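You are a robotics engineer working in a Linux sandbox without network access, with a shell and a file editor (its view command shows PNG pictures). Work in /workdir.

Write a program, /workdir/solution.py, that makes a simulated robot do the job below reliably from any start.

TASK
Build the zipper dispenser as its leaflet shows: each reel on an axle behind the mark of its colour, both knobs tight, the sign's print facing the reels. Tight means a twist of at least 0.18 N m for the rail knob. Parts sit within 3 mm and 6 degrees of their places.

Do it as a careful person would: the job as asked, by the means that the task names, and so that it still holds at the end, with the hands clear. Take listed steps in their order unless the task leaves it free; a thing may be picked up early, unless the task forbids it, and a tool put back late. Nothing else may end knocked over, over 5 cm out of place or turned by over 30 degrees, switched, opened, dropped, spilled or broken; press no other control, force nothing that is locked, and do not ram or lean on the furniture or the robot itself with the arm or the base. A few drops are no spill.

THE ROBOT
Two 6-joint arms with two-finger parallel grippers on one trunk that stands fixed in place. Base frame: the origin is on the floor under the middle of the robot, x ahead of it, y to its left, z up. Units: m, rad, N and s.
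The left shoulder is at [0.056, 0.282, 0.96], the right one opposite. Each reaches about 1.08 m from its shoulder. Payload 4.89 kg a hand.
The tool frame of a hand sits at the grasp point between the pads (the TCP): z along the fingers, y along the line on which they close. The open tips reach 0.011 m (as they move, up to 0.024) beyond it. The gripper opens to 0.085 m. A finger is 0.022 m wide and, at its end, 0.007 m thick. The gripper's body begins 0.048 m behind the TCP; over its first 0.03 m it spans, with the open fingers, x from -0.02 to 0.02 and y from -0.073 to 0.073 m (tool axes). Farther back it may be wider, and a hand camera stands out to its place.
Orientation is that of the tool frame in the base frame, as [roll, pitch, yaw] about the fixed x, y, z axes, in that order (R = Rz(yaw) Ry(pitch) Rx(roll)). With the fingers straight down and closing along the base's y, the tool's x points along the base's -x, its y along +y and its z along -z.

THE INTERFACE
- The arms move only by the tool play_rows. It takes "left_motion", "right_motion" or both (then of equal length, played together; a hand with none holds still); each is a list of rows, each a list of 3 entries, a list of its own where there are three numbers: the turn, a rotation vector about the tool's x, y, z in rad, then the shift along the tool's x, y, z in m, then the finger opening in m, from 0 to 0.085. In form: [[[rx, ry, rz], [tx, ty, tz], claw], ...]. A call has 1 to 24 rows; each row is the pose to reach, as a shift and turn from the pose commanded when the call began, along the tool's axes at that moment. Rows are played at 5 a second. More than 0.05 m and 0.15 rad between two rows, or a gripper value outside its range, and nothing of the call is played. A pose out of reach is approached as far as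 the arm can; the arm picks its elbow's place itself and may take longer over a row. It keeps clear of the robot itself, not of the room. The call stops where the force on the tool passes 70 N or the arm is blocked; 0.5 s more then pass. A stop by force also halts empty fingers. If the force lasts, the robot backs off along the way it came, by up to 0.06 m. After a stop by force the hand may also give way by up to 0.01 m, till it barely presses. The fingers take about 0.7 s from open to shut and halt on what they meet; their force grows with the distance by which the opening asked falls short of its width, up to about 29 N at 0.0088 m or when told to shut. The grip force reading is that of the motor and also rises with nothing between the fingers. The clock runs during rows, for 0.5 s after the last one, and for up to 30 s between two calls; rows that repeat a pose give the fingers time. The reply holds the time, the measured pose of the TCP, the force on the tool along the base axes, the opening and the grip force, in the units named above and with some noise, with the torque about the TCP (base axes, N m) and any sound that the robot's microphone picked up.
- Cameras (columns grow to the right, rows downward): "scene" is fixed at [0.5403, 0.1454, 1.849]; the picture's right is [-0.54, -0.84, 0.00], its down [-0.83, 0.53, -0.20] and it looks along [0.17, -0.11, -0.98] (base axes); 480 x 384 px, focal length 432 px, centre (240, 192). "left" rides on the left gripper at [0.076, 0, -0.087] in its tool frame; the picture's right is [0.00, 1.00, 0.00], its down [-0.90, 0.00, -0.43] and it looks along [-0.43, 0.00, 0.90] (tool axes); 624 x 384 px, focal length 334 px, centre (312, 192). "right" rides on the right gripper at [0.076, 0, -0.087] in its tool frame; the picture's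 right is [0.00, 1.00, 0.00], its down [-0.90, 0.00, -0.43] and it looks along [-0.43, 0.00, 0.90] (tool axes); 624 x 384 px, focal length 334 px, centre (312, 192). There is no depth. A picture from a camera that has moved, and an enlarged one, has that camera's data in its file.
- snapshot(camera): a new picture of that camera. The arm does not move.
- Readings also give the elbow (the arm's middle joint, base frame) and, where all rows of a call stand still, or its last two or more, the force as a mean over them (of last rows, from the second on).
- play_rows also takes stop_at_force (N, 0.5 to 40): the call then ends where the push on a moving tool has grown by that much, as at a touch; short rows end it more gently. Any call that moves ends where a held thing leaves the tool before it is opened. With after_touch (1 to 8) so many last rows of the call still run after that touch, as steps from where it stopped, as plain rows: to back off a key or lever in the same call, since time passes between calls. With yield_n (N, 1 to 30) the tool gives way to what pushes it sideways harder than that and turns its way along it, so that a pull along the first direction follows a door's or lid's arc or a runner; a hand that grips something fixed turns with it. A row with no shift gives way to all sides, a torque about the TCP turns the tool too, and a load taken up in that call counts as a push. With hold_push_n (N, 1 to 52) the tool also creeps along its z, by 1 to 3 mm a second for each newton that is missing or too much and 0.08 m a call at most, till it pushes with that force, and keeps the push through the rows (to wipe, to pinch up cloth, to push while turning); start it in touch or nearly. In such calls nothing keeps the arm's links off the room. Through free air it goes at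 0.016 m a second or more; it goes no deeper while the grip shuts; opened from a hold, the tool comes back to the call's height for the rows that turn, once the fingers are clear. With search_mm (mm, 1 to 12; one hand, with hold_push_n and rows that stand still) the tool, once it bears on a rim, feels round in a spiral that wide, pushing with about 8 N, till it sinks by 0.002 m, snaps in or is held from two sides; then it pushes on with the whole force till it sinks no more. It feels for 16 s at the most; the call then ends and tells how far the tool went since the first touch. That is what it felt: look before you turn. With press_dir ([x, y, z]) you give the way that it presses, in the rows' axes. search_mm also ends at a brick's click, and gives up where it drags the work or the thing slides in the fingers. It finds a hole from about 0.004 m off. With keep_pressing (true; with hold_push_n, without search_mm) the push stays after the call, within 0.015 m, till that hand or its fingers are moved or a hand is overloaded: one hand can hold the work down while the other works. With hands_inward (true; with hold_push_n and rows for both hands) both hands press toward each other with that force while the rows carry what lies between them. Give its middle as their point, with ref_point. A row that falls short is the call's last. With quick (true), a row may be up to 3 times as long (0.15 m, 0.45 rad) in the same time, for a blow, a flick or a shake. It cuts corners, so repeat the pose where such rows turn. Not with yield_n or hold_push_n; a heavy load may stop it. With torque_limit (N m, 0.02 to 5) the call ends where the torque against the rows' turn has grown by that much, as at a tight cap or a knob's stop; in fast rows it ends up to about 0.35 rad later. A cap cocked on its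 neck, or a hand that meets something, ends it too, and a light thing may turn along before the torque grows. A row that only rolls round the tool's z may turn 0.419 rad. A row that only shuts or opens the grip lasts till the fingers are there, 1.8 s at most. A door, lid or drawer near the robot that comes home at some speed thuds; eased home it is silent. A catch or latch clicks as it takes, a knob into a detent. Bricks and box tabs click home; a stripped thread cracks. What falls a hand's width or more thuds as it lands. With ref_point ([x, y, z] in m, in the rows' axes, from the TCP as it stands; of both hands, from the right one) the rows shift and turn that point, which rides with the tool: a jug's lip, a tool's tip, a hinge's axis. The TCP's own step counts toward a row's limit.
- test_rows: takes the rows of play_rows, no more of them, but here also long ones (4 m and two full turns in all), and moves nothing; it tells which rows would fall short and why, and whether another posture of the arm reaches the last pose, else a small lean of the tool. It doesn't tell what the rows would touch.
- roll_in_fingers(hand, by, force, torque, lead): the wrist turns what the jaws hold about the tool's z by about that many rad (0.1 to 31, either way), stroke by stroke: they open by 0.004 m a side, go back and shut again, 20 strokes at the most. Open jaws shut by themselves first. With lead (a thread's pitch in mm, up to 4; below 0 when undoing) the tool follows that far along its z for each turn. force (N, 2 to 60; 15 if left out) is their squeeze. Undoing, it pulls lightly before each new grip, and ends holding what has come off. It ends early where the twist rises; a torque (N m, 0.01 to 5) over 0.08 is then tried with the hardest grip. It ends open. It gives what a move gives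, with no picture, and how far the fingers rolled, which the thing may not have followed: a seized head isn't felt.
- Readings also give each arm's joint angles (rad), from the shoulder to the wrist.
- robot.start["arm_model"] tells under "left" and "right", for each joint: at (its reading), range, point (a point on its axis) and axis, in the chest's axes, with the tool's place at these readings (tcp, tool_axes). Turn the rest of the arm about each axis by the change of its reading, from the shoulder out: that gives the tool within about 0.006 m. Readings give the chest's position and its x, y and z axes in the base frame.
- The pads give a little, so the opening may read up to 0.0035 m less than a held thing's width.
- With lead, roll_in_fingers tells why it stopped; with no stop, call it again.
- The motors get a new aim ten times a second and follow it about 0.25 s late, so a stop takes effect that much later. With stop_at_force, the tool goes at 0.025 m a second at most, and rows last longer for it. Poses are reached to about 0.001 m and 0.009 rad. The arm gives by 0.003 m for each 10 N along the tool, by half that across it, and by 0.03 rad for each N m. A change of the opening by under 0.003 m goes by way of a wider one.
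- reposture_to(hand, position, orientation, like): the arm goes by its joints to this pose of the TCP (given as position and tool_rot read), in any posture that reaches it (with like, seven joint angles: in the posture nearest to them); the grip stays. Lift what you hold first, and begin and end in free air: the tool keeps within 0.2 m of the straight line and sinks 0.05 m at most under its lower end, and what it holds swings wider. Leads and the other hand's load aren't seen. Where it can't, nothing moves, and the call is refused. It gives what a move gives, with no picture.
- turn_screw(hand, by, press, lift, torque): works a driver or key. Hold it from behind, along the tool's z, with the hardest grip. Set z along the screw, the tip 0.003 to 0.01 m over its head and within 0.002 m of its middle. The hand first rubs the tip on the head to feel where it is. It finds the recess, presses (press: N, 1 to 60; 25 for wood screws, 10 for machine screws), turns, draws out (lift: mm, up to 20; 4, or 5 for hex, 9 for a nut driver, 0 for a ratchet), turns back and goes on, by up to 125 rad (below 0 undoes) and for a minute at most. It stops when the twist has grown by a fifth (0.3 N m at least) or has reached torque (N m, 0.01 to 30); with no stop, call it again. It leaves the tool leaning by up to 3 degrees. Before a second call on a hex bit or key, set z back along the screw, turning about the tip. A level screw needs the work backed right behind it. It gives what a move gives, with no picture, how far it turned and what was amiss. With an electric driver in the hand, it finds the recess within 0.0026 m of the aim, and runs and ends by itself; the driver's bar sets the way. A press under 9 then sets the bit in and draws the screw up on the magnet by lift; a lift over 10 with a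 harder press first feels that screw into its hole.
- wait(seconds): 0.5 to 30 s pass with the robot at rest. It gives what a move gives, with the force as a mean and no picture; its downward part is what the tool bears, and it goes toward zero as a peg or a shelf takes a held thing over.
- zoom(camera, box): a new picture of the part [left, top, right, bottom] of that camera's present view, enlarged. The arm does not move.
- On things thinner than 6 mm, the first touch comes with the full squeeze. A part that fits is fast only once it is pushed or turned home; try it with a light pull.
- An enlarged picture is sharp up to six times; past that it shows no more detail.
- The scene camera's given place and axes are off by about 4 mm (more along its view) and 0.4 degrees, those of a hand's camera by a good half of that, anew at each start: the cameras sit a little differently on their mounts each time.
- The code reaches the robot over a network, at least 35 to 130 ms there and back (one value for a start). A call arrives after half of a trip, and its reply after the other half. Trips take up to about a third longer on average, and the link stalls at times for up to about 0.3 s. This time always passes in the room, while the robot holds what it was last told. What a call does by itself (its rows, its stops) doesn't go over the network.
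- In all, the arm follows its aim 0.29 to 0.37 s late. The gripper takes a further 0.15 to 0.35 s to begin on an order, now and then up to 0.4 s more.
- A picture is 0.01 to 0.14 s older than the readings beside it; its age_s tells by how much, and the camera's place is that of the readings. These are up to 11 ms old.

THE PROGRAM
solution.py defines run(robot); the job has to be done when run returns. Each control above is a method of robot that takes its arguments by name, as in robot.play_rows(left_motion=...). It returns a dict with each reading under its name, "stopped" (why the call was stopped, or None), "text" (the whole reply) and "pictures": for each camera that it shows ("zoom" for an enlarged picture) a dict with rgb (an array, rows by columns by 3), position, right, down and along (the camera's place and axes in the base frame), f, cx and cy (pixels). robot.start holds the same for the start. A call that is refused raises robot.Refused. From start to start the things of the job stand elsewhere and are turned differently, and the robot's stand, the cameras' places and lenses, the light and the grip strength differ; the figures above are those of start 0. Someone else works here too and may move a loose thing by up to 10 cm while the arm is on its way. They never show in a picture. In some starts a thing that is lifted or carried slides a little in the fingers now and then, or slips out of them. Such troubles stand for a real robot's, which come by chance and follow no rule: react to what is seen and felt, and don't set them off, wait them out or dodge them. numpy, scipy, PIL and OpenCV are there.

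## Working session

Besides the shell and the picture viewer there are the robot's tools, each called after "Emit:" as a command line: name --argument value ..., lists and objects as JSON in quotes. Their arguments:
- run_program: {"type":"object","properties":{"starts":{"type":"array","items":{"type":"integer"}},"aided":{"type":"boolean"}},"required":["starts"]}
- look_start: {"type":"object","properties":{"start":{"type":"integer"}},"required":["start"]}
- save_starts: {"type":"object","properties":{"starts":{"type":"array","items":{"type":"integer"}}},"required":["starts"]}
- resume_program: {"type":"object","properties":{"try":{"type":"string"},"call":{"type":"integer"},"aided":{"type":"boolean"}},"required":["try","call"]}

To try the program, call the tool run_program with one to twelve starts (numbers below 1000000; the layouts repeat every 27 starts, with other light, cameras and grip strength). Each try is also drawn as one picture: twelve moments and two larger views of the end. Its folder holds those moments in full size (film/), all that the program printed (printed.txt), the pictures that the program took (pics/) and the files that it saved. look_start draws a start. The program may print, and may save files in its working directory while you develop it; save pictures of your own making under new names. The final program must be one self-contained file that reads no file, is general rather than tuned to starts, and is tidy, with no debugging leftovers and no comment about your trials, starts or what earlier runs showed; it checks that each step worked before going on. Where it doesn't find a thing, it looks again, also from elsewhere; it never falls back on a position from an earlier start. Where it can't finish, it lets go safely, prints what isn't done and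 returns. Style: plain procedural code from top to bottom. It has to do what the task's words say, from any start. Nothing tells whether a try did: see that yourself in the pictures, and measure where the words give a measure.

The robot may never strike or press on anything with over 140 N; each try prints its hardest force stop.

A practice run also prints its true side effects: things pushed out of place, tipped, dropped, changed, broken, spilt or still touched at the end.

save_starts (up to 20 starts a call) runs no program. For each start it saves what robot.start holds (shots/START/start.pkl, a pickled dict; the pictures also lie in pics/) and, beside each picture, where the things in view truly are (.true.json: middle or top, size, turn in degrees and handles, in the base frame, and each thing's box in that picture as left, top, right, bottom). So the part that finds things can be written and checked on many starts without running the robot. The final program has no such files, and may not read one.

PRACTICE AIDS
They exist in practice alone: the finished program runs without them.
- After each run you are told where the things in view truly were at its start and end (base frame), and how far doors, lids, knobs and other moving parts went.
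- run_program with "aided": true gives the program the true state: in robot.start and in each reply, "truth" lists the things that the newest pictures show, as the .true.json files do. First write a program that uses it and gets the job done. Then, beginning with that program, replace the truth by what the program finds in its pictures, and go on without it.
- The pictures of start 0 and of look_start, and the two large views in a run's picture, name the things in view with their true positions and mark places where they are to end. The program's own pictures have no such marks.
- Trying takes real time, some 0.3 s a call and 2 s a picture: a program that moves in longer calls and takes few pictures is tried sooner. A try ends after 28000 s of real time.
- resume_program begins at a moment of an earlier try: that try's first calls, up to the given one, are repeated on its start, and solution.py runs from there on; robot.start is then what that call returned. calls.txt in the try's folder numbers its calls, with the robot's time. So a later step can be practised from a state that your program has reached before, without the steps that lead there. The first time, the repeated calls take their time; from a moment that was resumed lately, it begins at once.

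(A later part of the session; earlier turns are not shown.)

```bash
cd /workdir; cat src/p2_vision.py
```

```text
# ---------------------------------------------------------------- pictures

TONE_STEP = 1 / 104


def tones_of(rgb):
    """A smoothed picture on a logarithmic scale."""
    tones = cv2.GaussianBlur(np.log(rgb / np.float32(25) + 1), (0, 0), 0.7)
    return np.round(tones / TONE_STEP).astype(np.uint8)


def make_view(picture, camera, blockers=(), opening=None):
    """A picture with its camera's pose and the solids that block its sight."""
    axes = np.c_[picture["right"], picture["down"], picture["along"]]
    given = pose(Rotation.from_matrix(axes).as_matrix(), picture["position"])
    f, rgb = picture["f"], np.asarray(picture["rgb"])
    return {"camera": camera, "given": given, "pose": given @ STATE["mount"][camera], "rgb": rgb,
            "K": np.array([[f, 0, picture["cx"] - 0.5], [0, f, picture["cy"] - 0.5], [0, 0, 1]]),
            "tones": tones_of(rgb), "blockers": list(blockers), "opening": opening, "slack": 0.6 * MM}


def project(view, points):
    p = (points - view["pose"][:3, 3]) @ view["pose"][:3, :3] @ view["K"].T
    return p[..., :2] / np.maximum(p[..., 2:], 1e-3)


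def in_picture(view, pixels, border=3):
    size = np.array(view["rgb"].shape[1::-1])
    return np.all((pixels > border) & (pixels < size - 1 - border), -1)


def sample(image, pixels):
    flat = np.clip(pixels, -9, 9999).astype(np.float32).reshape(-1, pixels.shape[-2], 2)
    values = cv2.remap(image, flat, None, cv2.INTER_LINEAR, borderMode=cv2.BORDER_REPLICATE)
    return values.reshape(pixels.shape[:-1] + image.shape[2:])


def colour_at(views, points, others=()):
    """The median colour of points over the views that show them, white being 1."""
    found = [np.zeros((0, 3))]
    for view in views:
        pixels = project(view, points)
        free = np.isinf(first_hit(view["blockers"] + list(others), points, view["pose"][:3, 3]))
        colours = sample(view["rgb"], pixels) / STATE["white"][view["camera"]]
        found.append(colours[free & in_picture(view, pixels)])
    found = np.vstack(found)
    return np.median(found, 0) if len(found) else np.full(3, np.nan)


def hue(colour):
    return np.nan_to_num((colour + 0.03) / (colour + 0.03).sum(), nan=1 / 3)


# ------------------------------------------------------------ edge fitting

def visible_edges(part, view, others):
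    """The points and directions of a part's edges that a view should show."""
    T, edges, eye = part["pose"], model_of(part)["edges"], view["pose"][:3, 3]
    points, rounding = place(T, edges[:, :3]), edges[:, 12:]
    along, normal1, normal2 = (edges[:, i:i + 3] @ T[:3, :3].T for i in (3, 6, 9))
    sight, outward = unit(eye - points), normal1 + normal2
    front1, front2 = (normal1 * sight).sum(1) > 0.05, (normal2 * sight).sum(1) > 0.05
    grazing = unit(np.cross(along, sight))
    grazing[(grazing * outward).sum(1) < 0] *= -1
    points = points + rounding * np.where((front1 & front2)[:, None], unit(outward), grazing)
    seen = (front1 | front2 | ~outward.any(1)) & (np.abs((along * sight).sum(1)) < 0.97)
    seen &= in_picture(view, project(view, points), 5) & ~(front1 & front2 & (rounding[:, 0] > 1.2 * MM))
    points, along = points[seen], along[seen]
    seen = np.isinf(first_hit(solids_of(part), points, eye, -0.45 * MM))
    seen &= np.isinf(first_hit(view["blockers"] + list(others), points, eye, 1.5 * MM))
    return points[seen], along[seen]


def match_edges(part, view, reach, others=()):
    """Looks across each edge for a step in tone, up to reach (m) from it.

    Gives the points, each one's miss (m), how the miss changes as the point
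    moves, the size of a pixel there, and how clear a step was found (0 to 1).
    """
    points, along = visible_edges(part, view, others)
    if not len(points):
        return points, np.zeros(0), points, np.zeros(0), np.zeros(0)
    pixels = project(view, points)
    tangent = unit(project(view, points + along * MM) - pixels)
    normal = tangent[:, ::-1] * (1, -1)
    pixel = (points - view["pose"][:3, 3]) @ view["pose"][:3, 2] / view["K"][0, 0]
    span = max(2.0, reach / np.median(pixel))
    steps = np.arange(-np.ceil(span) - 1.5, np.ceil(span) + 1.6, 0.5)
    line = pixels[:, None] + normal[:, None] * steps[:, None]
    strips = sample(view["tones"], line + np.arange(-2, 3)[:, None, None, None] * tangent[:, None])
    strips = strips * np.float32(TONE_STEP)
    profile = strips.mean(0)
    slope = np.linalg.norm(profile[:, 2:] - profile[:, :-2], axis=-1)
    sideways = np.linalg.norm(strips[4] - strips[0], axis=-1)[:, 2:-2] / 4
    before, here, after, steps = slope[:, :-2], slope[:, 1:-1], slope[:, 2:], steps[2:-2]
    peaks = (here >= before) & (here > after) & (here > 0.018) & (sideways < 0.6 * here)
    worth = peaks * np.sqrt(np.minimum(here, 0.3)) * np.exp(-(steps / span) ** 2)
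    at = np.arange(len(points)), worth.argmax(1)
    bend = np.minimum(before[at] - 2 * here[at] + after[at], -1e-6)
    miss = (steps[at[1]] + np.clip(0.25 * (before[at] - after[at]) / bend, -0.5, 0.5)) * pixel
    rate = np.stack([((project(view, points + 1e-5 * e) - pixels) * normal).sum(1)
                     for e in np.eye(3)], 1) / 1e-5 * pixel[:, None]
    return points, miss, rate, pixel, (worth[at] > 0) * np.clip(20 * here[at] - 0.1, 0, 1)


def edge_equations(part, view, reach, others, about):
    """Weighted rows that tie a small motion of the part to its edges' misses."""
    points, miss, rate, pixel, clear = match_edges(part, view, reach, others)
    rows, found = np.c_[rate, np.cross(points - about, rate)], clear > 0
    noise = np.hypot(0.5 * pixel, 0.2 * MM)
    return rows[found], miss[found], noise[found], np.maximum(reach / 2.5, noise[found] * 0.7)


def solve_edges(rows, miss, noise, tolerance, stiffness, pull):
    """The robust least-squares step, with a spring toward the first guess."""
    step = np.zeros(rows.shape[1])
    for _ in range(4):
        weight = 0.3 / noise ** 2 / (1 + ((miss - rows @ step) / tolerance) ** 2) ** 2
        weighted = rows.T * weight
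        step = np.linalg.solve(weighted @ rows + stiffness, weighted @ miss + stiffness @ pull)
    return step


def fit(part, views, reach=3 * MM, others=(), slack=(0.01,) * 3 + (0.2,) * 3, axes=np.eye(4), guess=None):
    """The part moved so that its edges lie on those in the views, beginning at a guessed pose.

    slack tells how far it may shift along and turn about the given axes.
    Each view's camera may shift too, by a slack of its own.  The result's
    support is the share of the shown edge samples that the views bear out.
    """
    first, slid = part, np.zeros((len(views), 3))
    part = dict(part, pose=part["pose"] if guess is None else guess)
    spin = np.kron(np.eye(2), axes[:3, :3])
    stiffness = np.diag(np.repeat([1, 1] + [view["slack"] for view in views], 3) ** -2.0)
    stiffness[:6, :6] = spin @ np.diag(1 / np.square(slack)) @ spin.T
    shifted = views
    for r in np.maximum(reach * np.array([1, 1, 0.7, 0.5, 0.35, 0.25, 0.1]), 0.6 * MM):
        about, equations = middle_of(part), []
        for own, view in zip(np.eye(len(views)), shifted):
            rows, *rest = edge_equations(part, view, r, others, about)
            equations.append([np.c_[rows, np.kron(-own, rows[:, :3])]] + rest)
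        pull = np.r_[middle_of(first) - about, turn_vector(first["pose"] @ inv(part["pose"])), -slid.ravel()]
        step = solve_edges(*map(np.concatenate, zip(*equations)), stiffness, pull)
        part["pose"], slid = nudged(part["pose"], step[:6], about), slid + step[6:].reshape(-1, 3)
        shifted = [dict(view, pose=shift(by) @ view["pose"]) for view, by in zip(views, slid)]
    matching = np.concatenate([matching_edges(part, view, others) for view in shifted])
    strain = np.mean([(by @ by) / view["slack"] ** 2 for view, by in zip(views, slid)])
    return dict(part, shown=len(matching), support=matching.sum() / (len(matching) + 10) - 0.02 * strain)


def matching_edges(part, view, others):
    """How well a view bears out each of a part's visible edge samples."""
    _, miss, _, pixel, clear = match_edges(part, view, 1.2 * MM, others)
    return clear * (np.abs(miss) < np.hypot(0.7 * pixel, 0.35 * MM))


def improve(part, views, others, good, tries):
    """Betters a poor fit by swinging it about edges that match and sliding it along them."""
    chance, corners = np.random.default_rng(0), skin(MODELS[part["kind"]]["solids"], 1.0)
    for count in range(tries):
        view = views[count % len(views)]
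        lines = np.hstack(visible_edges(part, view, others))[matching_edges(part, view, others) > 0.5]
        if part["support"] < good and len(lines):
            point, along = chance.choice(lines).reshape(2, 3)
            radius = np.linalg.norm(np.cross(place(part["pose"], corners) - point, along), axis=1).max()
            step = np.outer(chance.normal(size=2) * (0.005, 0.015 / radius), along).ravel()
            tried = fit(dict(part, pose=nudged(part["pose"], step, point)), views, 4 * MM, others)
            part = max(part, tried, key=lambda p: p["support"])
    return part


def refit(part, views, others, slack, axes=None, good=0.6):
    """The best fit near a part's pose, with wider guesses where the first is poor."""
    axes = shift(middle_of(part)) if axes is None else axes
    if part["kind"] == "knob":
        slack = np.minimum(slack, (1, 1, 1, 0.004, 0.004, 0.004))
    best = fit(part, views, 2.5 * MM, others, slack, axes)
    for step in np.random.default_rng(0).normal(size=(30, 2, 3)) * np.reshape(slack, (2, 3)):
        if best["support"] < good:
            guess = nudged(part["pose"], (step @ axes[:3, :3].T).ravel(), axes[:3, 3])
            tried = fit(part, views, 2.5 * MM, others, slack, axes, guess)
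            best = tried if tried["support"] > best["support"] + 0.03 else best
    return best


def edge_nearness(view, reach):
    """For twelve directions, how near each pixel lies to an edge that runs that way."""
    gx, gy = (cv2.Sobel(view["tones"], cv2.CV_32F, *order) for order in ((1, 0), (0, 1)))
    across = np.arctan2(2 * (gx * gy).sum(-1), (gx * gx - gy * gy).sum(-1)) / 2
    edges = cv2.Canny(view["tones"], 12, 24, L2gradient=True) > 0
    away = [ndimage.distance_transform_edt(~edges | (np.abs(np.cos(across - way)) > 0.25))
            for way in np.arange(12) * np.pi / 12]
    return np.exp(-(np.array(away, np.float32) / reach) ** 2)


def scan(part, views, others, poses, shifts):
    """For each of these poses of a part, the shift at which its edges best meet those in the views.

    Gives the shifted poses, the likeliest first.
    """
    total, count = np.zeros((len(poses), len(shifts))), np.full((len(poses), 1), 30)
    for view in views:
        nearness = edge_nearness(view, 1.5 * MM * view["K"][0, 0] / distance(view["pose"], part["pose"]))
        for n, T in enumerate(poses):
            points, along = visible_edges(dict(part, pose=T), view, others)
            du, dv = (project(view, points + along * MM) - project(view, points)).T
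            ways = np.round(np.arctan2(dv, du) * 12 / np.pi).astype(int) % 12
            pixels = project(view, points + shifts[:, None])
            inside = in_picture(view, pixels)
            u, v = np.moveaxis(np.round(pixels * inside[..., None]).astype(int), -1, 0)
            total[n] += (nearness[ways, v, u] * inside).sum(1)
            count[n] += len(points)
    return [shift(shifts[total[n].argmax()]) @ poses[n] for n in np.argsort(-(total / count).max(1))]


def on_anchor(view, anchor, others):
    """A view with its camera's pose set by what it shows of a part that stands still."""
    seen = fit(anchor, [dict(view, slack=0.1 * MM)], 2.5 * MM, others, (0.001,) * 3 + (0.003,) * 3)
    if seen["support"] < 0.45:
        return dict(view, correction=np.eye(4), support=seen["support"], slack=1 * MM)
    correction = anchor["pose"] @ inv(seen["pose"])
    return dict(view, pose=correction @ view["pose"], correction=correction, support=seen["support"],
                slack=0.2 * MM if seen["support"] > 0.6 else 0.6 * MM)


def calibrate(views, reaches):
    """Fits the base's pose and both hand cameras' mounts to views of the base."""
    base = STATE["base"]
    stiffness = np.diag(1 / np.square([0.05] * 3 + [0.002, 0.002, 0.2] + ([0.002] * 3 + [0.003] * 3) * 2))
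    for reach in reaches:
        about, equations = base["pose"][:3, 3], []
        for view in views:
            rows, *rest = edge_equations(base, view, reach, (), about)
            wide, R = np.c_[rows, np.zeros((len(rows), 12))], view["pose"][:3, :3]
            moment = rows[:, 3:] + np.cross(about - view["pose"][:3, 3], rows[:, :3])
            column = 6 + 6 * HANDS.index(view["camera"])
            wide[:, column:column + 6] = -np.c_[rows[:, :3] @ R, moment @ R]
            equations.append([wide] + rest)
        pull = np.r_[np.zeros(3), np.cross(base["pose"][:3, 2], EZ), np.concatenate(
            [-np.r_[STATE["mount"][h][:3, 3], turn_vector(STATE["mount"][h])] for h in HANDS])]
        rows, miss, noise, tolerance = map(np.concatenate, zip(*equations))
        step = solve_edges(rows, miss, 6 * noise, 1.5 * tolerance, stiffness, pull)
        base["pose"] = nudged(base["pose"], step[:6], about)
        for hand, own in zip(HANDS, step[6:].reshape(2, 6)):
            STATE["mount"][hand] = STATE["mount"][hand] @ shift(own[:3]) @ turn(own[3:])
        for view in views:
            view["pose"] = view["given"] @ STATE["mount"][view["camera"]]
    border = np.array([np.add(m, (sx * 7, y, 0)) for m in MARKS for sx in (1, -1) for y in (-8, 0, 8)])
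    for hand in HANDS:
        own = [view for view in views if view["camera"] == hand and view["K"][0, 0] > 400]
        STATE["white"][hand] = STATE["white"][hand] * colour_at(own, place(base["pose"], border * MM))
    return np.concatenate([matching_edges(base, view, ()) for view in views]).mean()


def search_base(views):
    """A rough pose of the base: where the views look most like a drawing of it."""
    cell, size, origin = 0.004, 85, np.array([0.3, -0.8])
    x, y = (np.indices((size * 4, size * 4)) - size * 2 + 0.5) * cell / 4 / MM
    drawing = np.where((np.abs(x) < 81) & (np.abs(y) < 145), 0.3, 0.4)
    for places, half_x, half_y, tone in ((MORTISES, 18, 7, 0.0), ([SIGN_SLOT], 3, 80, 0.0),
                                         (MARKS, 8, 15, 0.9), (MARKS, 5.5, 12.5, 0.5)):
        for px, py, _ in places:
            drawing[(np.abs(x - px) < half_x) & (np.abs(y - py) < half_y)] = tone
    drawing = cv2.resize(drawing.astype(np.float32), (size, size), interpolation=cv2.INTER_AREA)
    drawing -= cv2.GaussianBlur(drawing, (0, 0), 4)
    grid = np.moveaxis(np.indices((250, 400)), 0, -1) * cell + origin
    best = (-1, None)
    for z in np.arange(0.70, 0.86, 0.01):
        points = np.dstack([grid, np.full(grid.shape[:2], z)])
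        total, count = 0, 0
        for view in views:
            pixels = project(view, points)
            tones = sample(cv2.GaussianBlur(view["tones"].mean(2) * TONE_STEP, (0, 0), 0.8), pixels)
< truncated lines 275-278 >
......, 0] * 700) * np.sin(grid[..., 1] * 700))
        for yaw in np.arange(-45, 46, 3):
            turned = ndimage.rotate(drawing, yaw, reshape=False, order=1)
            _, score, _, at = cv2.minMaxLoc(cv2.matchTemplate(plan, turned, cv2.TM_CCOEFF_NORMED))
            if score > best[0]:
                middle = origin + (np.array(at[::-1]) + (size - 1) / 2) * cell
                best = score, shift([*middle, z]) @ turn(np.radians(yaw) * EZ)
    return best


# -------------------------------------------------------------- height map

CELL = 0.002
MAP_CORNER = np.array([-0.34, -0.72, -0.06])
MAP_CELLS = (350, 720, 130)


def clear_mask(view):
    """The pixels that the camera's own fingers leave free."""
    mask = np.ones(view["rgb"].shape[:2], np.uint8)
    if view["opening"] is not None:
        tool = view["pose"] @ inv(CAMERA)
        for solid in moved(tool, finger_solids(view["opening"])):
            corners = project(view, skin([solid], 1.0)).astype(np.int32)
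            cv2.fillConvexPoly(mask, cv2.convexHull(corners), 0)
    return cv2.erode(mask, np.ones((21, 21), np.uint8))


def stereo_depths(a, b):
    """A view straight down from a with the depths that it shares with b (0: none)."""
    eye, f, size = a["pose"][:3, 3], 334.0, (960, 700)
    baseline = distance(a["pose"], b["pose"])
    x = (b["pose"][:3, 3] - eye) / baseline
    y = unit(np.cross(-EZ, x))
    down = {"pose": pose(np.c_[x, y, np.cross(x, y)], eye),
            "K": np.array([[f, 0, size[0] / 2 + 70], [0, f, size[1] / 2], [0, 0, 1]])}
    least = f * baseline / (eye[2] + 0.1)
    images, masks = [], []
    for view, slide in ((a, 0), (b, least)):
        K = down["K"] + slide * np.outer(EX, EZ)
        warp = K @ down["pose"][:3, :3].T @ view["pose"][:3, :3] @ inv(view["K"])
        images.append(cv2.warpPerspective(view["rgb"], warp, size, flags=cv2.INTER_CUBIC,
                                          borderMode=cv2.BORDER_REPLICATE))
        masks.append(cv2.warpPerspective(clear_mask(view), warp, size, flags=cv2.INTER_NEAREST))
    matcher = cv2.StereoSGBM_create(0, 176, 5, P1=300, P2=2000, disp12MaxDiff=1, preFilterCap=15,
                                    uniquenessRatio=10, speckleWindowSize=60, speckleRange=1,
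                                    mode=cv2.STEREO_SGBM_MODE_SGBM_3WAY)
    disparity = matcher.compute(*images) / np.float32(16)
    row, column = np.indices(disparity.shape)
    shared = masks[0] & masks[1][row, np.clip(column - disparity, 0, size[0] - 1).astype(int)]
    depths = f * baseline / (disparity + least)
    valid = (disparity > 0) & (shared > 0)
    left, top, width, height = cv2.boundingRect(valid.astype(np.uint8))
    depths = np.where(valid, depths, 0)[top:top + height, left:left + width]
    down["depths"] = np.pad(depths, 1).astype(np.float16)
    down["K"][:2, 2] -= left - 1, top - 1
    return down


def cell_points(heights):
    """The middles of the map's cells, at these heights."""
    xy = (np.moveaxis(np.indices(heights.shape), 0, -1) + 0.5) * CELL + STATE["corner"][:2]
    return np.dstack([xy, heights])


def cells_of(points):
    index = np.floor((points[..., :2] - STATE["corner"][:2]) / CELL).astype(int)
    return np.clip(index[..., 0], 0, MAP_CELLS[0] - 1), np.clip(index[..., 1], 0, MAP_CELLS[1] - 1)


def surface_points(pairs):
    """The places where the pairs' depths gather."""
    votes = np.zeros(MAP_CELLS, np.uint8)
    for pair in pairs:
        row, column = np.nonzero(pair["depths"])
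        rays = np.c_[column, row, np.ones(len(row))] @ inv(pair["K"]).T
        points = place(pair["pose"], rays * pair["depths"][row, column, None])
        index = np.floor((points - STATE["corner"]) / CELL).astype(int)
        votes[tuple(index[np.all((index >= 0) & (index < MAP_CELLS), 1)].T)] += 1
    found = []
    for i in range(1, MAP_CELLS[0] - 1):
        sheet = ndimage.correlate(votes[i - 1:i + 2].sum(0, np.float32), [[1, 2, 1]] * 3)
        j, k = np.nonzero(((sheet >= 10) & (sheet >= ndimage.maximum_filter1d(sheet, 5, 1)))[:, 1:-1])
        below, at, above = (sheet[j, k + n] for n in range(3))
        level = k + 1 + 0.5 * (below - above) / np.minimum(below - 2 * at + above, -1)
        found.append(np.c_[np.full(len(j), i), j, level])
    return STATE["corner"] + (np.vstack(found) + 0.5) * CELL


def stereo_heights(views):
    """The height of the top surface in each cell; NaN where none was seen."""
    pairs = [stereo_depths(a, b) for a, b in itertools.combinations(views, 2)
             if a["camera"] == b["camera"] and 0.06 < distance(a["pose"], b["pose"]) < 0.13]
    points = surface_points(pairs)
    # A surface counts where more pairs see it than see through it.
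    seen, through = np.zeros((2, len(points)))
    for pair in pairs:
        last = np.array(pair["depths"].shape[::-1]) - 1
        column, row = np.clip(project(pair, points) + 0.5, 0, last).astype(int).T
        beyond = pair["depths"][row, column] - (points - pair["pose"][:3, 3]) @ pair["pose"][:3, 2]
        seen += np.abs(beyond) < 4 * MM
        through += beyond > 8 * MM
    points = points[(seen >= 2) & (seen > 0.7 * through)]
    heights = np.zeros(MAP_CELLS[:2], np.float32)
    np.maximum.at(heights, cells_of(points), points[:, 2])
    return np.where(ndimage.binary_opening(heights > 0, np.ones((2, 2))), heights, np.nan)


def map_colours(views, heights):
    """The colour of each cell, from the three views that stand most nearly over it."""
    points = cell_points(heights)
    away, colours = np.full((3,) + heights.shape, 9.0), np.zeros((3,) + points.shape, np.float32)
    for view in views:
        pixels = project(view, points)
        aside = np.linalg.norm(points[..., :2] - view["pose"][:2, 3], axis=-1)
        better = in_picture(view, pixels) & (sample(clear_mask(view), pixels) > 0) & (aside < away.max(0))
        slot = (away[:, better].argmax(0), *np.nonzero(better))
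        away[slot] = aside[better]
        colours[slot] = sample(view["rgb"], pixels)[better] / STATE["white"][view["camera"]]
    return np.median(colours, 0)


def disc(radius):
    cells = int(round(radius / CELL))
    return cv2.getStructuringElement(cv2.MORPH_ELLIPSE, (2 * cells + 1, 2 * cells + 1))


def filled(heights):
    """Heights with each gap taken from the nearest seen cell, and how far that is."""
    away, nearest = ndimage.distance_transform_edt(np.isnan(heights), return_indices=True)
    return heights[tuple(nearest)], away * CELL


def is_green(colours):
    r, g, b = np.moveaxis(colours, -1, 0)
    return (g > 1.1 * r) & (g > 1.08 * b) & (g > 0.18)


def hull_of(mask):
    hull = np.zeros(mask.shape, np.uint8)
    cv2.fillConvexPoly(hull, cv2.convexHull(cv2.findNonZero(mask.astype(np.uint8))), 1)
    return hull > 0


def make_map(views):
    """Heights and colours of the bench, with the tray and bench made flat."""
    seen = stereo_heights(views)
    base = STATE["base"]["pose"][:3, 3]
    tray = base[2] - BASE_HEIGHT * MM
    bench = np.median(seen[seen < tray - 3 * MM])
    heights, away = filled(seen)
    heights = cv2.medianBlur(heights, 3)
    x, y, _ = np.moveaxis(cell_points(heights), -1, 0)
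    top = ndimage.binary_opening(np.abs(seen - bench) < 4 * MM, disc(0.012))
    behind = x > base[0] + 0.1
    past_edge = ~hull_of(top) & ~behind & (away > 0)
    felt = is_green(map_colours(views, np.full_like(heights, tray)))
    heights = np.where(felt & (heights < tray + 0.03), np.minimum(heights, tray), heights)
    heights = np.where(past_edge, bench, np.maximum(heights, bench)).astype(np.float32)
    # What stands unseen at the back may be tall, and a wall may rise where the bench ends.
    unseen = np.where(behind, np.minimum(2.2 * np.maximum(away - 5 * MM, 0), bench + 0.3 - heights), 0)
    unseen[y > y[top].max() - 8 * MM] = 2.0
    return {"heights": heights, "unseen": unseen.astype(np.float32), "known": away < 3 * MM,
            "clutter": np.where((away == 0) | past_edge, heights, np.nan), "fringe": np.zeros_like(felt),
            "colours": map_colours(views, heights), "bench": bench, "tray": tray, "views": views}


# ----------------------------------------------------------- finding parts

def top_of(solids, xy):
    """The height of solids over points of the plane; -inf beside them."""
    high = np.c_[xy, np.full(len(xy), 2.0)]
    return 2.0 - 4.0 * first_hit(solids, high, high - 4.0 * EZ)


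def resting_turns(kind, odd):
    """The usual or the odd ways a part may lie, before it is turned about the vertical."""
    tilts, rolls = {
        "upright": (range(0, 181, 12), (0, 90)), "reel": ((0, 90), (0,)), "axle": ((90,), (0,)),
        "knob": ((0, 90), (0,)), "rail": ((0,), (0,)), "sign": ((0,), (0,))}[kind]
    if odd:
        tilts, rolls = {
            "upright": (range(15, 166, 15), (18, 36, 54, 72, 108, 126, 144, 162)),
            "rail": ((90, 180), (90,)), "sign": ((-90, -70, -30, 30, 70, 90), (90,))}.get(kind, (range(15, 166, 15), (0,)))
    return [turn(np.radians(tilt) * EX) @ turn(np.radians(roll) * EZ)
            for tilt, roll in itertools.product(tilts, rolls) if tilt or not roll]


def could_be(kind, colours):
    """The cells whose colour suits this kind of part."""
    r, g, b = np.moveaxis(colours, -1, 0)
    most, least = colours.max(-1), colours.min(-1)
    if kind == "upright":
        return (r > 1.04 * g) & (r > 1.25 * b)
    if kind == "knob":
        return (most < 0.42) & (most - least < 0.07)
    if kind in ("axle", "rail"):
        return (most > 0.38) & (most - least < 0.2 * most) & ~is_green(colours)
    return ~is_green(colours) | (kind == "sign")


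def stencil(kind, T):
    """Cell offsets under a turned part with its heights there, and the same round it."""
    solids = moved(T, MODELS[kind]["solids"])
    corners = skin(solids, 1.0)
    size = (np.abs(corners[:, :2]).max(0) / CELL).astype(int) + 7
    offsets = np.moveaxis(np.indices(2 * size + 1), 0, -1) - size
    top = top_of(solids, offsets.reshape(-1, 2) * CELL).reshape(offsets.shape[:2])
    away, nearest = ndimage.distance_transform_edt(np.isinf(top), return_indices=True)
    top = top[tuple(nearest)]
    under = (away == 0) & (top > cv2.dilate(top, np.ones((3, 3))) - 6 * MM)
    picks = []
    for mask, heights in ((under, top), ((away > 2.4) & (away < 3.6), top)):
        keep = np.random.default_rng(0).permutation(mask.sum())[:90]
        picks += [offsets[mask][keep], heights[mask][keep]]
    return picks + [corners[:, 2].min()]


def stencil_scores(kind, T, seeds, suits):
    """How well the turned part explains the map at each seed cell, and its height there."""
    heights, known = STATE["map"]["heights"], STATE["map"]["known"]
    under, top, around, rim, lowest = stencil(kind, T)
    row = (MAP_CELLS[1], 1)
    under, around = (((seeds @ row)[:, None] + cells @ row) % heights.size for cells in (under, around))
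    heights, known, suits = heights.ravel(), known.ravel(), suits.ravel()
    rest = heights[under] - top.astype(np.float32)
    z = np.sort(rest, 1)[:, len(top) // 2]
    tolerance = 4 * MM if kind == "upright" else 6 * MM
    fits = np.where(known[under], np.exp(-((rest - z[:, None]) / tolerance) ** 2), 0.5) * suits[under]
    apart = np.maximum((heights[around] < z[:, None] + rim - 7 * MM) | ~suits[around], 0.8 * ~known[around])
    return fits.mean(1) * apart.mean(1) * (z + lowest > STATE["map"]["bench"] - 7 * MM), z


def nearest_views(views, point, count):
    views = sorted(views, key=lambda view: np.linalg.norm(view["pose"][:2, 3] - point[:2]))[:3 * count]
    return [view for view in views if in_picture(view, project(view, point), 25)
            and np.isinf(first_hit(view["blockers"], point[None], view["pose"][:3, 3], 3 * MM)[0])][:count]


def guesses_for(kind, count, taken, odd):
    """The poses of a part that best explain the map, several for each likely place."""
    heights, suits = STATE["map"]["heights"], could_be(kind, STATE["map"]["colours"])
    points = cell_points(heights)
    suits &= gap_to(taken, points) > 3 * MM
    least = {"reel": 0.018, "sign": 0.06}.get(kind, 0.007)
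    raised = suits & (heights > STATE["map"]["bench"] + least) & STATE["map"]["known"]
    raised = ndimage.binary_opening(raised, np.ones((2, 2)))
    raised &= np.indices(raised.shape).sum(0) % 2 == 0
    seeds = np.argwhere(raised)
    seeds = seeds[seeds[:, 0] % 2 == 0] if kind in ("upright", "reel") else seeds
    centre = shift(-MODELS[kind]["solids"][0][0][:3, 3])
    step = {"rail": 2, "sign": 3}.get(kind, 10)
    best = []
    for rest in resting_turns(kind, odd):
        symmetric = MODELS[kind]["round"] and abs(rest[2, 2]) > 0.99
        for yaw in np.radians(np.arange(0, 1 if symmetric else 360 if kind == "upright" else 180, step)):
            T = turn(yaw * EZ) @ rest @ centre
            score, z = stencil_scores(kind, T, seeds, suits)
            for n in np.argsort(-score)[:40]:
                if score[n] > 0.25:
                    best.append((score[n], shift([*points[tuple(seeds[n])][:2], z[n]]) @ T))
    guesses, middles = [], np.zeros((0, 3))
    for score, T in sorted(best, key=lambda found: -found[0]):
        part = {"kind": kind, "pose": T, "likeness": score}
        near = [guesses[n] for n in np.nonzero(np.linalg.norm(middles - middle_of(part), axis=1) < 0.03)[0]]
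        if len(near) < 8 and (not near or score > 0.6 * near[0]["likeness"]) and not any(
                np.all(np.less(offness(part, g["pose"]), (6 * MM, 0.3))) for g in near):
            guesses.append(part)
            middles = np.vstack([middles, middle_of(part)])
        if len(guesses) >= 12 * count:
            break
    return guesses


def offness(part, target):
    """By how far and by what angle a part is off a pose, its symmetry aside."""
    model = MODELS[part["kind"]]
    same = target @ np.array(model["same"])
    if model["round"]:
        angles = np.arccos(np.clip(same[:, :3, 2] @ part["pose"][:3, 2], -1, 1))
    else:
        angles = angle(same, part["pose"])
    return distance(target, part["pose"]), angles.min()


def search_parts(kind, count, others, odd):
    """Up to count parts of a kind in the map, apart from the known others."""
    taken = [solid for part in others for solid in solids_of(part)]
    fitted = []
    for guess in guesses_for(kind, count, taken, odd):
        guess["views"] = nearest_views(STATE["map"]["views"], middle_of(guess), 8)
        if guess["views"]:
            fitted.append(fit(guess, guess["views"], 4 * MM, taken, (0.004,) * 3 + (0.1,) * 3))
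    found = []
    for part in sorted(fitted, key=lambda p: -p["support"] - 0.3 * p["likeness"]):
        inside = place(part["pose"], 0.8 * skin(MODELS[kind]["solids"], 0.01))
        if len(found) < count and all((gap_to(solids_of(rival), inside) < 2 * MM).mean() < 0.08
                                      for rival in found + list(others)):
            found.append(improve(part, part["views"], taken, 0.6, 30) if part["likeness"] > 0.6 else part)
    return found
```

```bash
cd /workdir; cat src/p3_motion.py
```

```text
# --------------------------------------------------------------- obstacles

GAPS = np.array([0, 2, 4, 7, 10, 15]) * MM
ARM_RADIUS = 0.07
HAND_BALLS = np.array([(0, 0, -0.15, 0.05), (0, 0, -0.105, 0.06), (0.07, 0, -0.1, 0.035)]
                      + [(0, s * y, z, 0.04) for s in (1, -1) for y, z in ((0.035, -0.06), (0.02, -0.01))])
DOWN = turn(np.pi * EY)
PARKED = {"left": shift((0.4, 0.3, 1.12)) @ DOWN, "right": shift((0.4, -0.42, 1.12)) @ DOWN}


def tops(solids):
    """A height map of solids alone."""
    heights = np.full(MAP_CELLS[:2], -np.inf, np.float32)
    points = cell_points(heights)[..., :2]
    for at, half, is_round in solids:
        i, j = cells_of(skin([(at, half, False)], 1.0))
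        window = np.s_[i.min():i.max() + 1, j.min():j.max() + 1]
        top = top_of([(at, half, is_round)], points[window].reshape(-1, 2))
        heights[window] = np.maximum(heights[window], top.reshape(heights[window].shape))
    return heights


def adopt(part):
    """Lets a part's model stand for what the map shows there."""
    covered = np.isfinite(tops(solids_of(part))).astype(np.uint8)
    STATE["map"]["clutter"][cv2.dilate(covered, disc(8 * MM)) > 0] = np.nan
    STATE["map"]["fringe"] |= cv2.dilate(covered, disc(20 * MM)) > 0
    STATE["parts"].append(part)


def forget(part):
    STATE["parts"] = [rest for rest in STATE["parts"] if rest is not part]


def all_solids(without=()):
    return [solid for part in STATE["parts"] if not any(part is w for w in without)
            for solid in solids_of(part)]


def obstacles(without=()):
    """Height maps of all things but these parts, grown by each gap and by the arm's radius."""
    seen = STATE["map"]["clutter"]
    specks = seen - cv2.morphologyEx(np.nan_to_num(seen), cv2.MORPH_OPEN, disc(4 * MM)) > 0.012
    heights = filled(np.where(specks & STATE["map"]["fringe"], np.nan, seen))[0] + STATE["map"]["unseen"]
    heights = np.maximum(heights, tops(all_solids(without))).astype(np.float32)
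    return [cv2.dilate(heights, disc(gap)) + 0.75 * gap for gap in (*GAPS, ARM_RADIUS)]


@functools.lru_cache(None)
def hand_points(opening_mm):
    solids = hand_solids(opening_mm * MM)
    points = np.vstack([skin(solids[:12], 0.008), skin(solids[12:], 0.013)])
    return points[gap_to(solids, points) > -2 * MM].astype(np.float32)


def balls(hand, poses):
    """Spheres that cover an arm: middles for each tool pose, and radii."""
    links = arm_shape(hand, arm_joints(hand, poses)[0])[1]
    radii = np.r_[np.full(links.shape[-2], ARM_RADIUS), HAND_BALLS[:, 3]]
    return np.concatenate([links, place(poses, HAND_BALLS[:, :3])], -2), radii


def arms_apart(hand, poses, beside):
    """The distance between the arms, for each pose of one hand and all these poses of the other."""
    (ours, radii), (theirs, _) = balls(hand, poses), balls(other(hand), np.array(beside))
    apart = np.linalg.norm(ours[..., None, None, :] - theirs, axis=-1) - radii[:, None, None] - radii
    return apart.min((-1, -2, -3))


def clearance(hand, poses, opening, field, beside, load=np.zeros((0, 3)), apart=0.015):
    """The gap that hand and load keep at each tool pose, while the other hand is at the poses beside.

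    It is -1 where hand or load lack room, -2 where the arm's links do, and -3 out of reach or at the other arm.
    """
    flat = poses.reshape(-1, 4, 4)
    q, reached = arm_joints(hand, flat)
    gaps = np.where(reached, GAPS[-1], -3.0)
    points = np.vstack([hand_points(round(opening / MM)), load]).astype(np.float32)
    for chunk in np.array_split(np.nonzero(reached)[0], reached.sum() // 300 + 1):
        cloud = place(flat[chunk].astype(np.float32), points)
        owner, cloud = np.repeat(chunk, len(points)), cloud.reshape(-1, 3)
        for level in range(len(GAPS))[::-1]:
            close = cloud[:, 2] < field[level][cells_of(cloud)]
            owner, cloud = owner[close], cloud[close]
            gaps[owner] = GAPS[level - 1] if level else -1
        links = arm_shape(hand, q[chunk])[1]
        gaps[chunk[np.any(links[..., 2] < field[-1][cells_of(links)], 1)]] = -2
        gaps[chunk[arms_apart(hand, flat[chunk], beside) < apart]] = -3
    return gaps.reshape(poses.shape[:-2])


# ------------------------------------------------------------------ motion

MOTOR_STEP = np.repeat([0.7 * MM, 0.0053], 3)


class Trouble(Exception):
    """A step went wrong.  Before the next try the part that it names is looked at, or else the whole bench."""

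    def __init__(self, text, part=None):
        super().__init__(text)
        self.part = part


def other(hand):
    return HANDS[1 - HANDS.index(hand)]


def call(name, **arguments):
    reply = getattr(STATE["robot"], name)(**arguments)
    STATE["readings"].update(reply)
    for hand, part in STATE["held"].items():
        part["pose"] = tool(hand) @ part["grip"]
    return reply


def reading(hand, name):
    return np.array(STATE["readings"][f"{hand}_{name}"], float)


def tool(hand):
    return pose(Rotation.from_euler("xyz", reading(hand, "tool_rot")).as_matrix(), reading(hand, "position"))


def play(hand, poses, **options):
    """Moves a hand through poses; tells why it stopped short, if it did."""
    for first in range(0, len(poses), 22):
        batch = np.array(poses[first:first + 22])
        steps = inv(STATE["aim"][hand]) @ batch
        rows = [[spin.tolist(), step.tolist(), float(STATE["claw"][hand])]
                for spin, step in zip(turn_vector(steps), steps[:, :3, 3])]
        reply = call("play_rows", **{f"{hand}_motion": rows}, **options)
        stopped = reply["stopped"] or ("out of reach" if "out of reach" in reply["text"] else None)
        STATE["aim"][hand] = batch[distance(batch, tool(hand)).argmin() if stopped else -1]
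        # Rows count from the commanded pose, which lies within a motor step of the measured one.
        for either in HANDS if stopped else [hand]:
            aim, now = STATE["aim"][either], tool(either)
            off = np.r_[(aim - now)[:3, 3], turn_vector(aim @ inv(now))]
            STATE["aim"][either] = nudged(now, 0.85 * np.clip(off, -MOTOR_STEP, MOTOR_STEP), now[:3, 3])
        if stopped:
            return stopped
    return None


def set_claw(hand, opening):
    STATE["claw"][hand] = min(opening, WIDEST)
    play(hand, [STATE["aim"][hand]] * 3)
    return float(reading(hand, "grip_width"))


def eased(length, spin, stride):
    """Shares of a way, from 0 to 1, that start and end gently."""
    count = int(np.ceil(max(length / stride, spin / (3 * stride), 1)))
    t = np.cumsum([0, 0.35, 0.7] + [1] * (count - 2) + [0.7, 0.35] if count > 1 else [0, 1.0])
    return t[:, None] / t[-1]


def glide(A, B, stride, long_way=False):
    """Poses along the line from A to B; the closing line's slope changes evenly."""
    a, b = (Rotation.from_matrix((T @ DOWN)[:3, :3]).as_euler("ZXY") for T in (A, B))
    change = (b - a + np.pi) % (2 * np.pi) - np.pi
    change[0] -= long_way * np.sign(change[0]) * 2 * np.pi
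    spin = np.hypot(np.hypot(change[0], change[2]), change[1]) + 0.5 * min(abs(change[0]), abs(change[2]))
    t = eased(distance(A, B), spin, stride)
    poses = np.tile(np.eye(4), (len(t), 1, 1))
    poses[:, :3, :3] = Rotation.from_euler("ZXY", a + t * change).as_matrix()
    poses[:, :3, 3] = A[:3, 3] + t * (B - A)[:3, 3]
    return poses @ DOWN


def swing(hand, A, B, stride):
    """Poses from A to B as all joints turn evenly."""
    a, b = arm_joints(hand, np.array([A, B]))[0]
    poses = arm_shape(hand, np.linspace(a, b, 21))[0]
    t = eased(20 * distance(poses[1:], poses[:-1]).max(), 20 * angle(poses[1:], poses[:-1]).max(), stride)
    return arm_shape(hand, a + t * (b - a))[0]


def ways_up(T):
    """Directions that lead from a pose into the open: straight up, back along the fingers, aslant."""
    return np.array([EZ, -T[:3, 2]] + [EZ + lean * spot(turn(heading * EZ), -EX) for lean in (0.3, 1.0)
                                       for heading in np.radians((0, 45, -45, 90, -90, 135, -135, 180))])


def gauge(hand, field):
    """A function that gives a hand's clearance at poses, with its present load and the other hand where it is."""
    part, beside = STATE["held"].get(hand), [tool(other(hand))]
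    load = skin(moved(part["grip"], MODELS[part["kind"]]["solids"]), 0.008) if part else np.zeros((0, 3))
    width = part["width"] if part else max(STATE["claw"][hand], float(reading(hand, "grip_width")))
    return functools.partial(clearance, hand, opening=width, field=field, beside=beside, load=load,
                             apart=min(0.012, arms_apart(hand, tool(hand), beside) - 0.005))


def route(hand, start, goal, gap_at, margin):
    """The poses of a path up, across and down that keeps a margin; None if there is none.

    Near its ends the path may be as tight as these are.
    """
    def is_free(poses, least):
        return (np.abs(np.diff(arm_joints(hand, poses)[0], axis=0)).max() < 0.3
                and all(gap_at(some).min() >= least for some in (poses[1::6], poses[1:])))

    def legs_from(T):
        least = min(gap_at(T), 4 * MM if margin > 4 * MM else 0)
        for height in (0, 0.015, 0.03, 0.05, 0.08, 0.12, 0.17):
            ends = np.array([shift(height * way) @ T for way in ways_up(T)])
            free = (end for end in ends[gap_at(ends) >= margin] if is_free(glide(T, end, 0.012), least))
            yield from ((height, end) for end in itertools.islice(free, 1))

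    stride, ways = 0.035, [glide, functools.partial(glide, long_way=True)]
    if hand not in STATE["held"]:
        stride, ways = 0.045, ways + [functools.partial(swing, hand)]
    pairs = itertools.product(legs_from(start), legs_from(goal)) if gap_at(goal) >= -1 else ()
    for (h1, A), (h2, B) in sorted(pairs, key=lambda pair: pair[0][0] + pair[1][0]):
        for way in ways:
            if is_free(way(A, B, 0.012), margin):
                legs = [glide(start, A, stride)] * (h1 > 0) + [way(A, B, stride)] + [glide(B, goal, stride)] * (h2 > 0)
                return [T for leg in legs for T in [*leg[1:], leg[-1]]]
    return None


def route_with_detours(hand, goal, gap_at, margin):
    poses = route(hand, tool(hand), goal, gap_at, margin)
    for by in ((0.05, 0, 0), (0.2, 0.12, 0), (0.35, 0.12, 0), (0.2, 0, 0.1), (0.2, 0.3, 0.05)):
        between = MIRROR[hand] @ shift(by) @ PARKED["right"] @ MIRROR[hand]
        if poses is None and gap_at(between) >= margin:
            second = route(hand, between, goal, gap_at, margin)
            first = second and route(hand, tool(hand), between, gap_at, margin)
            poses = first and first + second
    return poses


def travel(hand, goal, field=None):
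    """Takes a hand to a pose through free air, warily if that pose is tight; False if no path is found."""
    field = field or obstacles([STATE["held"].get(hand)])
    poses = route(hand, tool(hand), goal, gauge(hand, field), 10 * MM)
    if poses is None and other(hand) not in STATE["held"] and goal is not PARKED[hand]:
        park(other(hand))
    gap_at = gauge(hand, field)
    poses = poses or route_with_detours(hand, goal, gap_at, 10 * MM) or route_with_detours(hand, goal, gap_at, 4 * MM)
    if poses is None:
        return False
    stopped = play(hand, poses) if gap_at(goal) >= 0 else play(hand, poses, stop_at_force=8)
    if stopped:
        raise Trouble(f"the {hand} arm stopped on its way: {stopped}")
    return True


def is_parked(hand):
    return distance(tool(hand), PARKED[hand]) < 0.01 and angle(tool(hand), PARKED[hand]) < 0.1


def park(hand):
    if not is_parked(hand) and not travel(hand, PARKED[hand]):
        raise Trouble(f"the {hand} arm can't get out of the way")


def go_straight(hand, goal, stride=0.02, **options):
    return play(hand, [*glide(STATE["aim"][hand], goal, stride)[1:], goal], **options)


def settle(hand, goal):
    """Brings a hand that is near a pose exactly there."""
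    stopped = go_straight(hand, goal, 0.004, stop_at_force=8)
    if stopped:
        raise Trouble(f"the {hand} arm stopped: {stopped}")


# ----------------------------------------------------------------- looking

def picture(hand, point=None, width=None):
    """A view by a hand's camera, enlarged to show that width (m) round a point."""
    if point is None:
        shot = call("snapshot", camera=hand)["pictures"][hand]
    else:
        lens = {"pose": tool(hand) @ CAMERA @ STATE["mount"][hand], "K": STATE["lens"][hand]["K"]}
        whole = np.array(STATE["lens"][hand]["rgb"].shape[1::-1], float)
        wanted = width * lens["K"][0, 0] / spot(inv(lens["pose"]), point)[2]
        size = whole * np.clip(wanted / whole[0], 1 / 6, 0.95)
        corner = np.clip(project(lens, point) - size / 2, 0, whole - size)
        shot = call("zoom", camera=hand, box=np.r_[corner, corner + size].tolist())["pictures"]["zoom"]
    opening = float(reading(hand, "grip_width"))
    blockers = moved(tool(hand), finger_solids(opening))
    blockers += moved(tool(other(hand)), hand_solids(float(reading(other(hand), "grip_width"))))
    return make_view(shot, hand, blockers, opening)


def poses_that_show(eyes, point, dip=0.2):
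    """For each camera place, 24 tool poses that show a point above the fingers."""
    rolls = np.array([turn(a * EZ) @ turn(-dip * EX) @ inv(CAMERA) for a in np.arange(24) * np.pi / 12])
    return np.array([frame(point - eye, EX, eye) @ rolls for eye in eyes])


def strain(q):
    """A cost for postures near the arm's limits, in which its readings are less exact."""
    return np.interp(q[..., 2], (0.2, 0.5, 0.75), (2, 0.5, 0)) + np.maximum(np.abs(q[..., 4] - np.pi / 2) - 0.7, 0)


def go_to_best(hand, poses, costs, beside=None, roll=None):
    """Moves a hand to the cheapest of these poses that is free; False if none is."""
    field = obstacles([STATE["held"].get(hand)])
    beside = beside or [PARKED[other(hand)]]
    q = arm_joints(hand, poses)[0]
    now = arm_joints(hand, tool(hand))[0]
    now[5] = now[5] if roll is None else roll
    costs = (costs + 0.2 * np.abs(q - now).sum(-1) + strain(q)).ravel()
    poses = poses.reshape(-1, 4, 4)
    free = np.nonzero(clearance(hand, poses, STATE["claw"][hand], field, beside) >= GAPS[-1])[0]
    return any(travel(hand, poses[n], field) for n in free[np.argsort(costs[free])][:4])


def look(hand, points, width, without=(), earlier=(), slant=0.6, busy=None):
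    """A view of points from where they show well, apart from earlier views; None if there is none.

    busy holds the poses of the other hand, if that is to stay where it is.
    """
    if not busy and other(hand) not in STATE["held"]:
        park(other(hand))
    middle = points.mean(0)
    tilt, around = (a.ravel() for a in np.meshgrid((0.25, 0.5, 0.75, 1.0, 1.2), np.arange(16) * np.pi / 8))
    ways = np.c_[np.sin(tilt) * np.cos(around), np.sin(tilt) * np.sin(around), np.cos(tilt)]
    eyes = middle + max(0.24, 1.15 * np.ptp(points, axis=0).max()) * ways
    sight = points[:, None] + np.geomspace(0.03, 0.9, 40)[:, None] * (eyes[:, None] - points)[:, :, None]
    hidden = np.any(sight[..., 2] < obstacles([*without, *STATE["held"].values()])[0][cells_of(sight)], -1)
    if busy:
        blockers = moved(busy[0], hand_solids(float(reading(other(hand), "grip_width"))))
        hidden |= np.array([np.isfinite(first_hit(blockers, points, eye)) for eye in eyes])
    costs = 4 * hidden.mean(1) + 1.5 * np.abs(tilt - slant)
    for view in earlier:
        costs += 3 * (ways @ unit(view["pose"][:3, 3] - middle)) ** 2
    if go_to_best(hand, poses_that_show(eyes, middle), costs[:, None], busy):
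        return picture(hand, middle, width)
    return None


def nearer_hand(point):
    return min(HANDS, key=lambda hand: np.linalg.norm(spot(MIRROR[hand], SHOULDER) - point))
```

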